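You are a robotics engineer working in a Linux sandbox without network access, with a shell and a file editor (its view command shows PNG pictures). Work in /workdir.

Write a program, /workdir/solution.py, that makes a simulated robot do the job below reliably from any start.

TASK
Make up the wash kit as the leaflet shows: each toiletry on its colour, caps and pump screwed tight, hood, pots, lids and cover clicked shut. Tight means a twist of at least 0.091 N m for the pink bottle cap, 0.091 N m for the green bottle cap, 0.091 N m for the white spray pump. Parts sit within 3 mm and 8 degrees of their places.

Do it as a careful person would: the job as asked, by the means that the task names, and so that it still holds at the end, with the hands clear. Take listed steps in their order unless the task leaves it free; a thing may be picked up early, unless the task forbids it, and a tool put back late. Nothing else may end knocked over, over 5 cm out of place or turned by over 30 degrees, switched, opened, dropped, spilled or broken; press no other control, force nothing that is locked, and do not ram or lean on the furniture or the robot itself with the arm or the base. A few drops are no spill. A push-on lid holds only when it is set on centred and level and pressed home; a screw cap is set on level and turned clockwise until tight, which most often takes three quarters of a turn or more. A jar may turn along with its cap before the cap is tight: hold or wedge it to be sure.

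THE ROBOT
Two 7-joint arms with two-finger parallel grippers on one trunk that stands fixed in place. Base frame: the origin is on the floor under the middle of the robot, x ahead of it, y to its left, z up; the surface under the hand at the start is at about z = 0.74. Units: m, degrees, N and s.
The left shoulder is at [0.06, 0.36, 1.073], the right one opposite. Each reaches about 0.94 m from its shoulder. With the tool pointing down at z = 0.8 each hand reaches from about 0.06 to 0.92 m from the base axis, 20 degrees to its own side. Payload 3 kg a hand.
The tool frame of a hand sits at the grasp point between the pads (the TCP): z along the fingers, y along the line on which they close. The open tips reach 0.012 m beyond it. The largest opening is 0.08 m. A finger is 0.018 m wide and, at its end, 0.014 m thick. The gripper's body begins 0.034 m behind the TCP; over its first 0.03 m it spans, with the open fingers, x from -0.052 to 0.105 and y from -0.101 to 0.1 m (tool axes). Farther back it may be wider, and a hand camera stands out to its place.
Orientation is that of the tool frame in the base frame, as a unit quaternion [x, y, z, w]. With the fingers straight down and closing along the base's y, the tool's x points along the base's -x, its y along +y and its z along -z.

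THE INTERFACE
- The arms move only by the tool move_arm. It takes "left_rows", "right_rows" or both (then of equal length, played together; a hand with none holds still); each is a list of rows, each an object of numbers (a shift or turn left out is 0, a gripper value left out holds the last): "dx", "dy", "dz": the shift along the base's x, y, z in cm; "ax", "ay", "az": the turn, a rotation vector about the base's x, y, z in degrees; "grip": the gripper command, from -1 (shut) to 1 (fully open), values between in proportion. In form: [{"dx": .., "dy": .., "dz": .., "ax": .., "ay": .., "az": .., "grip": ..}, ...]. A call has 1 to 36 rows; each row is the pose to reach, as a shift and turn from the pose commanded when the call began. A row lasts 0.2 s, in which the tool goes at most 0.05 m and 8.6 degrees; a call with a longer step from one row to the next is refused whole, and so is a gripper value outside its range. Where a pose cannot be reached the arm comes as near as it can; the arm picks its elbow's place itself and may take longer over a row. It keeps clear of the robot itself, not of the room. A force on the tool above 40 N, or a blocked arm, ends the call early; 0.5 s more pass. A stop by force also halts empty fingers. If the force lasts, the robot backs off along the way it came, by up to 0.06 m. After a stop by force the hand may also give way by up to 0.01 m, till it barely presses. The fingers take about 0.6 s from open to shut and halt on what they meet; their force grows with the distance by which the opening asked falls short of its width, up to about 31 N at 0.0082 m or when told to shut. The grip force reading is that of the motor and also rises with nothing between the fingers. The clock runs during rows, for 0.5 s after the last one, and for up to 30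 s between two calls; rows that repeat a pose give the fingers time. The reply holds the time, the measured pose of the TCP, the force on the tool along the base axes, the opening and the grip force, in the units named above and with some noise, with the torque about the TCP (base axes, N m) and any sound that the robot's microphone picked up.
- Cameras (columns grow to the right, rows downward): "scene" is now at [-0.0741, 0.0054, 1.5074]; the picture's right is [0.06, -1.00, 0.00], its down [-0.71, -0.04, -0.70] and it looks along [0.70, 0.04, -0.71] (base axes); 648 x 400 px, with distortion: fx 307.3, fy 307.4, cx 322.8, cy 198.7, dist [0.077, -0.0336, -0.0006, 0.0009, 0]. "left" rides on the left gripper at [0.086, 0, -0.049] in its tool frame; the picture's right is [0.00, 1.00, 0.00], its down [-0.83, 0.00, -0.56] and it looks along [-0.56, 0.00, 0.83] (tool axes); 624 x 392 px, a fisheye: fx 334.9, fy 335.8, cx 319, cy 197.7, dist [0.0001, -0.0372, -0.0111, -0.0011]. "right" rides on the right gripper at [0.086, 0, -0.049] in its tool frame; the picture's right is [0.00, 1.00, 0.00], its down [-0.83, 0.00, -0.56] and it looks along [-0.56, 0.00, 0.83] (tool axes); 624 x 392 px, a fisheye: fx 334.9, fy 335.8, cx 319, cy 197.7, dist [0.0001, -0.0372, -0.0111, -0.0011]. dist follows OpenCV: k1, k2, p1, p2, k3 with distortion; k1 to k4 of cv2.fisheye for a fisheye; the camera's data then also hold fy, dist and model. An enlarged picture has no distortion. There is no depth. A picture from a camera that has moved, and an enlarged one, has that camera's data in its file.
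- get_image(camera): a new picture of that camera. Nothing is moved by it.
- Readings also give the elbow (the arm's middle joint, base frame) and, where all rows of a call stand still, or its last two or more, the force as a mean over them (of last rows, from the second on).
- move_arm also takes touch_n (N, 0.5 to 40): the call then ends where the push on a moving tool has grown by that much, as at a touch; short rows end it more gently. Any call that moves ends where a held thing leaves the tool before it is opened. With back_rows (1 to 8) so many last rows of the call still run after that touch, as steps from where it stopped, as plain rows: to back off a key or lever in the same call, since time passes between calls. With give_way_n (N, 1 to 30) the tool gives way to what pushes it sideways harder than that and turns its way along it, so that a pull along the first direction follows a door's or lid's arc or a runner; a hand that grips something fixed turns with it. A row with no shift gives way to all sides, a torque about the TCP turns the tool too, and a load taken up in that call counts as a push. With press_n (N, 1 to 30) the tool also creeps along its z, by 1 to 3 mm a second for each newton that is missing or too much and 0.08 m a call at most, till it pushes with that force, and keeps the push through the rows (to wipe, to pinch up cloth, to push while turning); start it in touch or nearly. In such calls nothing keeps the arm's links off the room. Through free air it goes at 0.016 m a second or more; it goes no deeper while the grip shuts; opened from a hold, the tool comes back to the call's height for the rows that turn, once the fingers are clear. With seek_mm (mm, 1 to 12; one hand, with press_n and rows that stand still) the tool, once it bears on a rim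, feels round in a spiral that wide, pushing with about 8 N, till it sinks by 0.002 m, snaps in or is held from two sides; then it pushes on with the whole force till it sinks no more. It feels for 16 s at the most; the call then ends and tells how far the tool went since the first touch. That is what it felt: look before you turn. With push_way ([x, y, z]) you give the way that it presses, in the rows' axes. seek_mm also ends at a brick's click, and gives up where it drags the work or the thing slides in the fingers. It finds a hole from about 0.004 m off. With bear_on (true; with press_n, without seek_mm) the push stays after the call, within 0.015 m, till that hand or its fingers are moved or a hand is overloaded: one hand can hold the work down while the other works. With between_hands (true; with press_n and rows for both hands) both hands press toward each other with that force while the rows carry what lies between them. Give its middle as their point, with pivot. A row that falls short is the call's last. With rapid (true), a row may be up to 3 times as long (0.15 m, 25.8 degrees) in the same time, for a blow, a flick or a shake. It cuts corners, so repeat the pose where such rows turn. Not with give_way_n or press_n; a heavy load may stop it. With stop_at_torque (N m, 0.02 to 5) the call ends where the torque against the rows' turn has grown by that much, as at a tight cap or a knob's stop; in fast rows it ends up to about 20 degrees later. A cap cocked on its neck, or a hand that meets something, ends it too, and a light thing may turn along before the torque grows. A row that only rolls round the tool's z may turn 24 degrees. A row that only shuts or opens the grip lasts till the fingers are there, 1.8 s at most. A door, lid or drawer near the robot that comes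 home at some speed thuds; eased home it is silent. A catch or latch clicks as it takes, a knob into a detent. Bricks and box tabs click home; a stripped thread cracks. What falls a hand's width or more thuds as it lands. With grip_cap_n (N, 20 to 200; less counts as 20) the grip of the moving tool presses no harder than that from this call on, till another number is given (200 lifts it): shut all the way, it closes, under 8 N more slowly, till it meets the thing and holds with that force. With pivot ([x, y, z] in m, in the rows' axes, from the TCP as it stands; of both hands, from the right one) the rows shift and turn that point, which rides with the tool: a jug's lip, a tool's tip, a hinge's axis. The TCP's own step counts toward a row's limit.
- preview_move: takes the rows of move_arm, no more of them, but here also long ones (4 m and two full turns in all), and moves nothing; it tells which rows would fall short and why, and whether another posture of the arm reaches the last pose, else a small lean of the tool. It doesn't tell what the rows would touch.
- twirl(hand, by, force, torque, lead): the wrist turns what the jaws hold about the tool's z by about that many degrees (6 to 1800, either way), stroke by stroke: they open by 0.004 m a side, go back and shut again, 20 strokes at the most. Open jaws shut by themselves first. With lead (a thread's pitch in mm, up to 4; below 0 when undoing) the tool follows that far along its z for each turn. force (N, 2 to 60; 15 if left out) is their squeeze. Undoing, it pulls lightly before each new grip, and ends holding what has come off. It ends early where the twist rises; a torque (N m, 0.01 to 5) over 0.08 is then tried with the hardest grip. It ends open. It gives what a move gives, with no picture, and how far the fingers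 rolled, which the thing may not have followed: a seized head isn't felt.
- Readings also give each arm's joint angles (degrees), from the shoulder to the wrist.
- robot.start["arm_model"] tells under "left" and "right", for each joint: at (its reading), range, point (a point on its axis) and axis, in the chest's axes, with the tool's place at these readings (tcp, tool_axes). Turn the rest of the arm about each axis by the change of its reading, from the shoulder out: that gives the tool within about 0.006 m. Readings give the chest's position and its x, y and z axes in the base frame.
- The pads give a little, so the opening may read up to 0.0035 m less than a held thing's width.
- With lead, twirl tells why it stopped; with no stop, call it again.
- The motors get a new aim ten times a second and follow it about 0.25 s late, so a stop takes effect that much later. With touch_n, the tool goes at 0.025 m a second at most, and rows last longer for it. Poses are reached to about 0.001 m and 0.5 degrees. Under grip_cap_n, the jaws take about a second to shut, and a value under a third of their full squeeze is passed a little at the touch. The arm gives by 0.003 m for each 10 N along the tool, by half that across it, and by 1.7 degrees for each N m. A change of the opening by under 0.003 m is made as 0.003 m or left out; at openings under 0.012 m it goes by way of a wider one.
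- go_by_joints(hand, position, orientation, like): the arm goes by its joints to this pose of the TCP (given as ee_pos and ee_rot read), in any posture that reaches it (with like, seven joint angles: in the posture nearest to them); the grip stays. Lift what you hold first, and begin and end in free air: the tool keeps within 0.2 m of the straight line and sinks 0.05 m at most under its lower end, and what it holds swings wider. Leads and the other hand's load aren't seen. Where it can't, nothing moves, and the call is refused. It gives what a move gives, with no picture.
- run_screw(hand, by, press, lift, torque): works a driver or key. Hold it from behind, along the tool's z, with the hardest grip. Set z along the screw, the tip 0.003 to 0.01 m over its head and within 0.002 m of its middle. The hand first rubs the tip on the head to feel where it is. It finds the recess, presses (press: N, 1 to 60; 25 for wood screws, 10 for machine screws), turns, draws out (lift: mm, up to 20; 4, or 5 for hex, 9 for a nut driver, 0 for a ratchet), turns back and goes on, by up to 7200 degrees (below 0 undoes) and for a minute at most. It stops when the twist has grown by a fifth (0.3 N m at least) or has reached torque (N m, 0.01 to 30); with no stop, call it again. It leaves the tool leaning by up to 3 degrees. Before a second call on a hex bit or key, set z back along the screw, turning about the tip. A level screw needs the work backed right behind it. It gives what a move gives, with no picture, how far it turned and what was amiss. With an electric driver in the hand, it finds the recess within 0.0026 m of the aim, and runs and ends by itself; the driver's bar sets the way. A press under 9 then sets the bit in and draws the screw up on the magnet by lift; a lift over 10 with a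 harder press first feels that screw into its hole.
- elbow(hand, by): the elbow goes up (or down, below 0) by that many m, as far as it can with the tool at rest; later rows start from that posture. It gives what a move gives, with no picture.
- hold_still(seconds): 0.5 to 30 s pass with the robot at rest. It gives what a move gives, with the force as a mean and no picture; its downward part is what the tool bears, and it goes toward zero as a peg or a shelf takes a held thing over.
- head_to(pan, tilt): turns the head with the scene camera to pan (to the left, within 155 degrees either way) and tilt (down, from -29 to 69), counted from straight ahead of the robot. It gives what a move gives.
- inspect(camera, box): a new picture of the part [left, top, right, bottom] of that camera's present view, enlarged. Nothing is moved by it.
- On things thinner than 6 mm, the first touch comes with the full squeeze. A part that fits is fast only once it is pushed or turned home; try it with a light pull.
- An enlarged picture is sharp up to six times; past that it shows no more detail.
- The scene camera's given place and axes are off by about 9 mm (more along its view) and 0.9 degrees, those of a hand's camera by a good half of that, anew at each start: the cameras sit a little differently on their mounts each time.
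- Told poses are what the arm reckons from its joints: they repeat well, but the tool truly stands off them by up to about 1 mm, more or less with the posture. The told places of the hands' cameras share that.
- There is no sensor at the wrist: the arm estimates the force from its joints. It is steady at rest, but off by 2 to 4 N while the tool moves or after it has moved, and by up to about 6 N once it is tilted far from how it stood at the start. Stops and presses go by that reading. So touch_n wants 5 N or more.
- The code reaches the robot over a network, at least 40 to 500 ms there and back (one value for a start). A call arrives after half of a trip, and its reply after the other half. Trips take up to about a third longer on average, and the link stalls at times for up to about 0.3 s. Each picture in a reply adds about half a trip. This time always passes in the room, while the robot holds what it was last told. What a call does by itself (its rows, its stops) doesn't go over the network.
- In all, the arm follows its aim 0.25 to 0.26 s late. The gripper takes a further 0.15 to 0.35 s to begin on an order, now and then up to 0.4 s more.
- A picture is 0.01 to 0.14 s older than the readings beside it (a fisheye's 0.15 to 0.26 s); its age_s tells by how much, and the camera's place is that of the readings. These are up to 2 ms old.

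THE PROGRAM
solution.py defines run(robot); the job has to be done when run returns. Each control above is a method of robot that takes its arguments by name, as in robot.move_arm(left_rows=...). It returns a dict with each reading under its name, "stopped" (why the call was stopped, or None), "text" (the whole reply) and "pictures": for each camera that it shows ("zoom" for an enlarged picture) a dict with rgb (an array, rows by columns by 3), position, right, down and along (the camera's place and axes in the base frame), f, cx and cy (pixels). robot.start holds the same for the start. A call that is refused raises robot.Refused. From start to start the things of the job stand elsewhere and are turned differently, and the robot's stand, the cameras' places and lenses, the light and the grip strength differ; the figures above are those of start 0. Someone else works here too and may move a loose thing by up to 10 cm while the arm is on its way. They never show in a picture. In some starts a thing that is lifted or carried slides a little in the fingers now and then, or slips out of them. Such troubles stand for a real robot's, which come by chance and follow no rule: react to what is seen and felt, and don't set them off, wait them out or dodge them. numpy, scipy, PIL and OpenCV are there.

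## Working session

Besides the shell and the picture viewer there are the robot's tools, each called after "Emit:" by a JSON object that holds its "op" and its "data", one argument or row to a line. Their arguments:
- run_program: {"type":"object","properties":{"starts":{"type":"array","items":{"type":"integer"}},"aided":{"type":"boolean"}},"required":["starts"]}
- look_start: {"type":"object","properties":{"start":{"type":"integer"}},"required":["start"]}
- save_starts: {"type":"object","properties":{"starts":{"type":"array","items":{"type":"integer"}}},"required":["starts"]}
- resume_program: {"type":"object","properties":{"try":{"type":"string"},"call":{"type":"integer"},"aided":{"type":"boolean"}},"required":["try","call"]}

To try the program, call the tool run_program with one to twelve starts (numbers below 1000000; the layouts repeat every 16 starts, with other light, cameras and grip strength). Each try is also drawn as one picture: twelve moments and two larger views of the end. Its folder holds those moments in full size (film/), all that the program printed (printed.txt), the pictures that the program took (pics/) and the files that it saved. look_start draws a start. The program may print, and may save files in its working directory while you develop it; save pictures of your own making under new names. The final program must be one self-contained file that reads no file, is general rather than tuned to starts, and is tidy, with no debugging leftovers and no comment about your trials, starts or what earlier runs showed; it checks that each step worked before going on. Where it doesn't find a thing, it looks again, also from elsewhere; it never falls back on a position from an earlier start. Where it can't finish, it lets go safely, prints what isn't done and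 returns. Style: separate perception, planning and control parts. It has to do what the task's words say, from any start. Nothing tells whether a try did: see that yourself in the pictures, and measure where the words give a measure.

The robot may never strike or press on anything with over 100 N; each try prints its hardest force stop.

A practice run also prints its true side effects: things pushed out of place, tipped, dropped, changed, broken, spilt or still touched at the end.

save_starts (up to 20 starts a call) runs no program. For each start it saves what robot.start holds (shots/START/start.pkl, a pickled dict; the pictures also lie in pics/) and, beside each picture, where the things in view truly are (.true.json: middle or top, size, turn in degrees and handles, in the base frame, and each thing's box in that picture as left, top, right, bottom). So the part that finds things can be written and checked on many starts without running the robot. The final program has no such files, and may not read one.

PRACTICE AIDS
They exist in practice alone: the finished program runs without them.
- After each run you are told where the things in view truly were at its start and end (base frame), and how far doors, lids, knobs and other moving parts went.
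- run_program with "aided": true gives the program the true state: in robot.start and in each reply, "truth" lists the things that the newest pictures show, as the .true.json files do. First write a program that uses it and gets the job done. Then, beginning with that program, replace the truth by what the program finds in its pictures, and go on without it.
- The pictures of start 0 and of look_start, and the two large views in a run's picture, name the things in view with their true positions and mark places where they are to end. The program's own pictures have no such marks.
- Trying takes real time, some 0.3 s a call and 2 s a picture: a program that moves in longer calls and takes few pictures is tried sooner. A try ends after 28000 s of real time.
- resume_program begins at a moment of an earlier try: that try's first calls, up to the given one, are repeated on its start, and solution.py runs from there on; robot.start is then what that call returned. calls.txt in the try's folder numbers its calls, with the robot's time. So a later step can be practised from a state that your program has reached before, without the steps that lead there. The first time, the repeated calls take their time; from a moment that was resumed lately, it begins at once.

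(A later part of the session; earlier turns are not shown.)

View /tmp/ends.png

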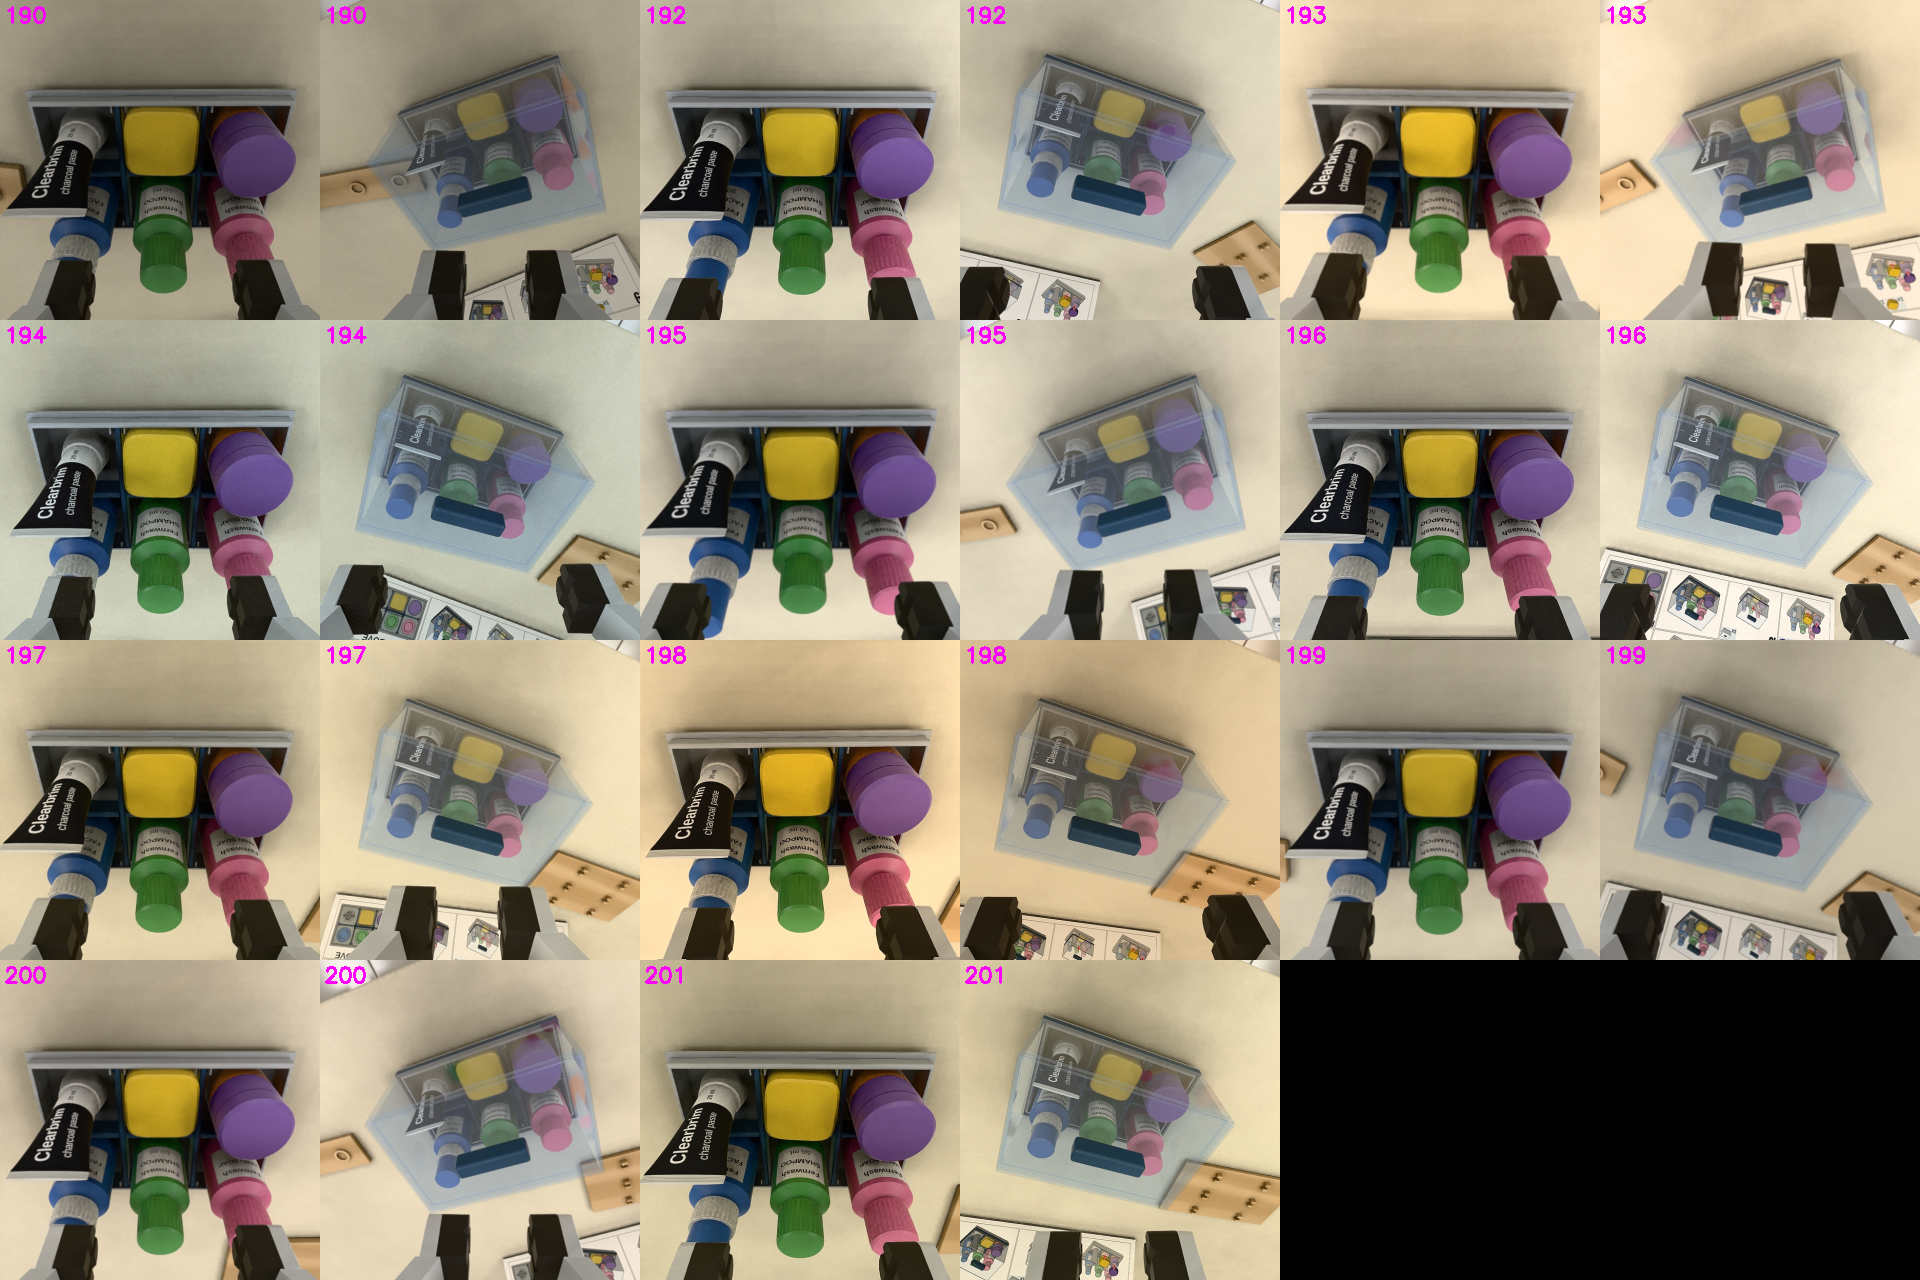

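View /workdir/runs/067_start191/film.png

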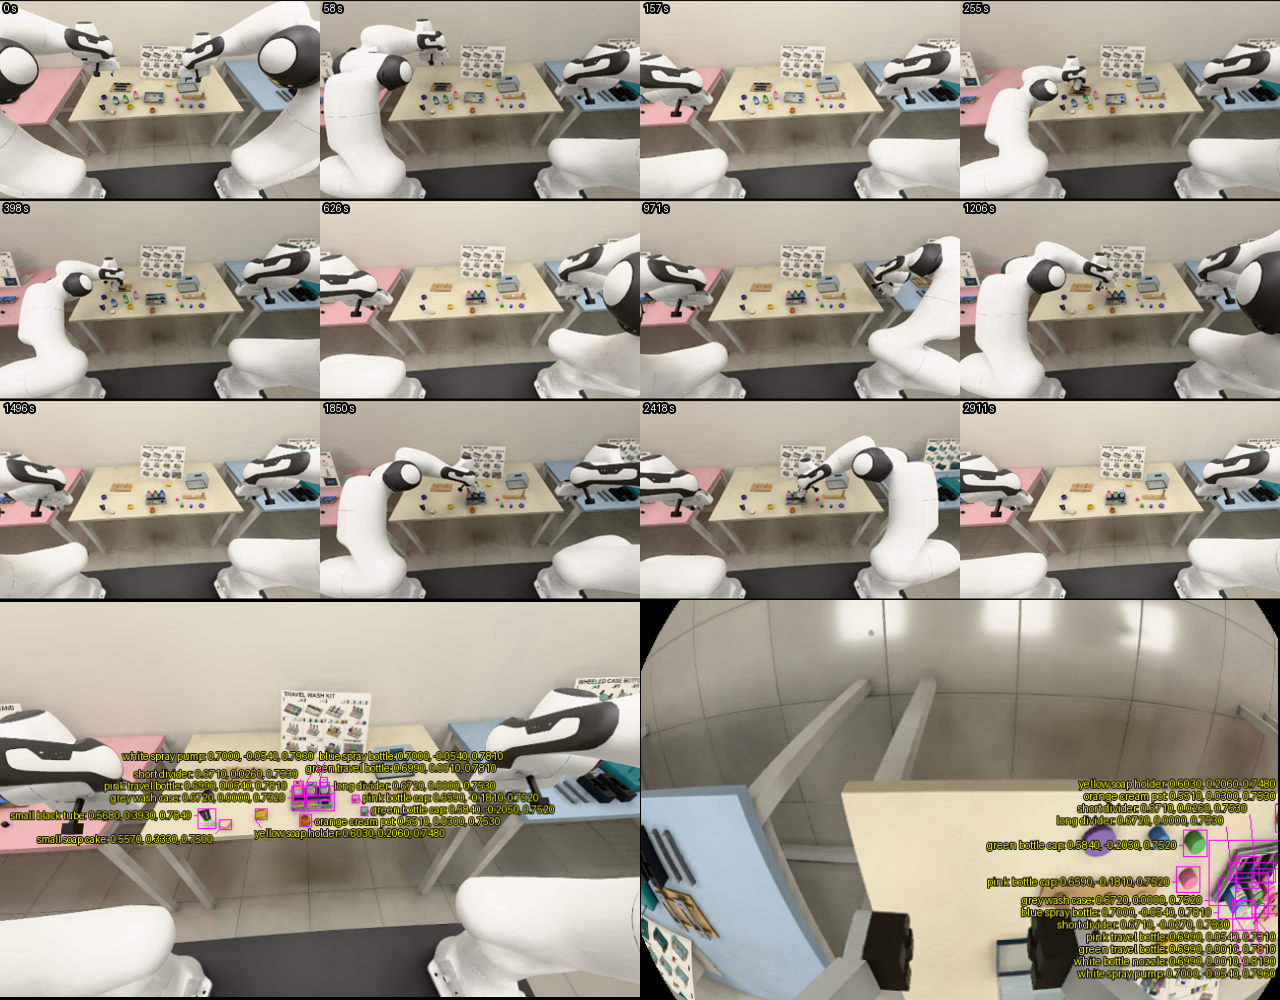

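```bash
cd /workdir && cmp solution.py dev/final_f.py && echo same && python3 -m py_compile solution.py && wc -l solution.py && grep -nE "open\(|pickle|imread|imwrite|\.save\(|np\.load|truth|import " solution.py; ls runs | tail -15
```

```text
same
2667 solution.py
6:import itertools
7:import re
8:from contextlib import suppress
9:from dataclasses import dataclass, replace
10:from functools import cached_property
12:import cv2
13:import numpy as np
14:from scipy.ndimage import gaussian_filter1d, maximum_filter1d, uniform_filter1d
15:from scipy.optimize import least_squares
16:from scipy.spatial.transform import Rotation
066_start184
066_start185
066_start187
067_start190
067_start191
067_start192
067_start193
067_start194
067_start195
067_start196
067_start197
067_start198
067_start199
067_start200
067_start201
```

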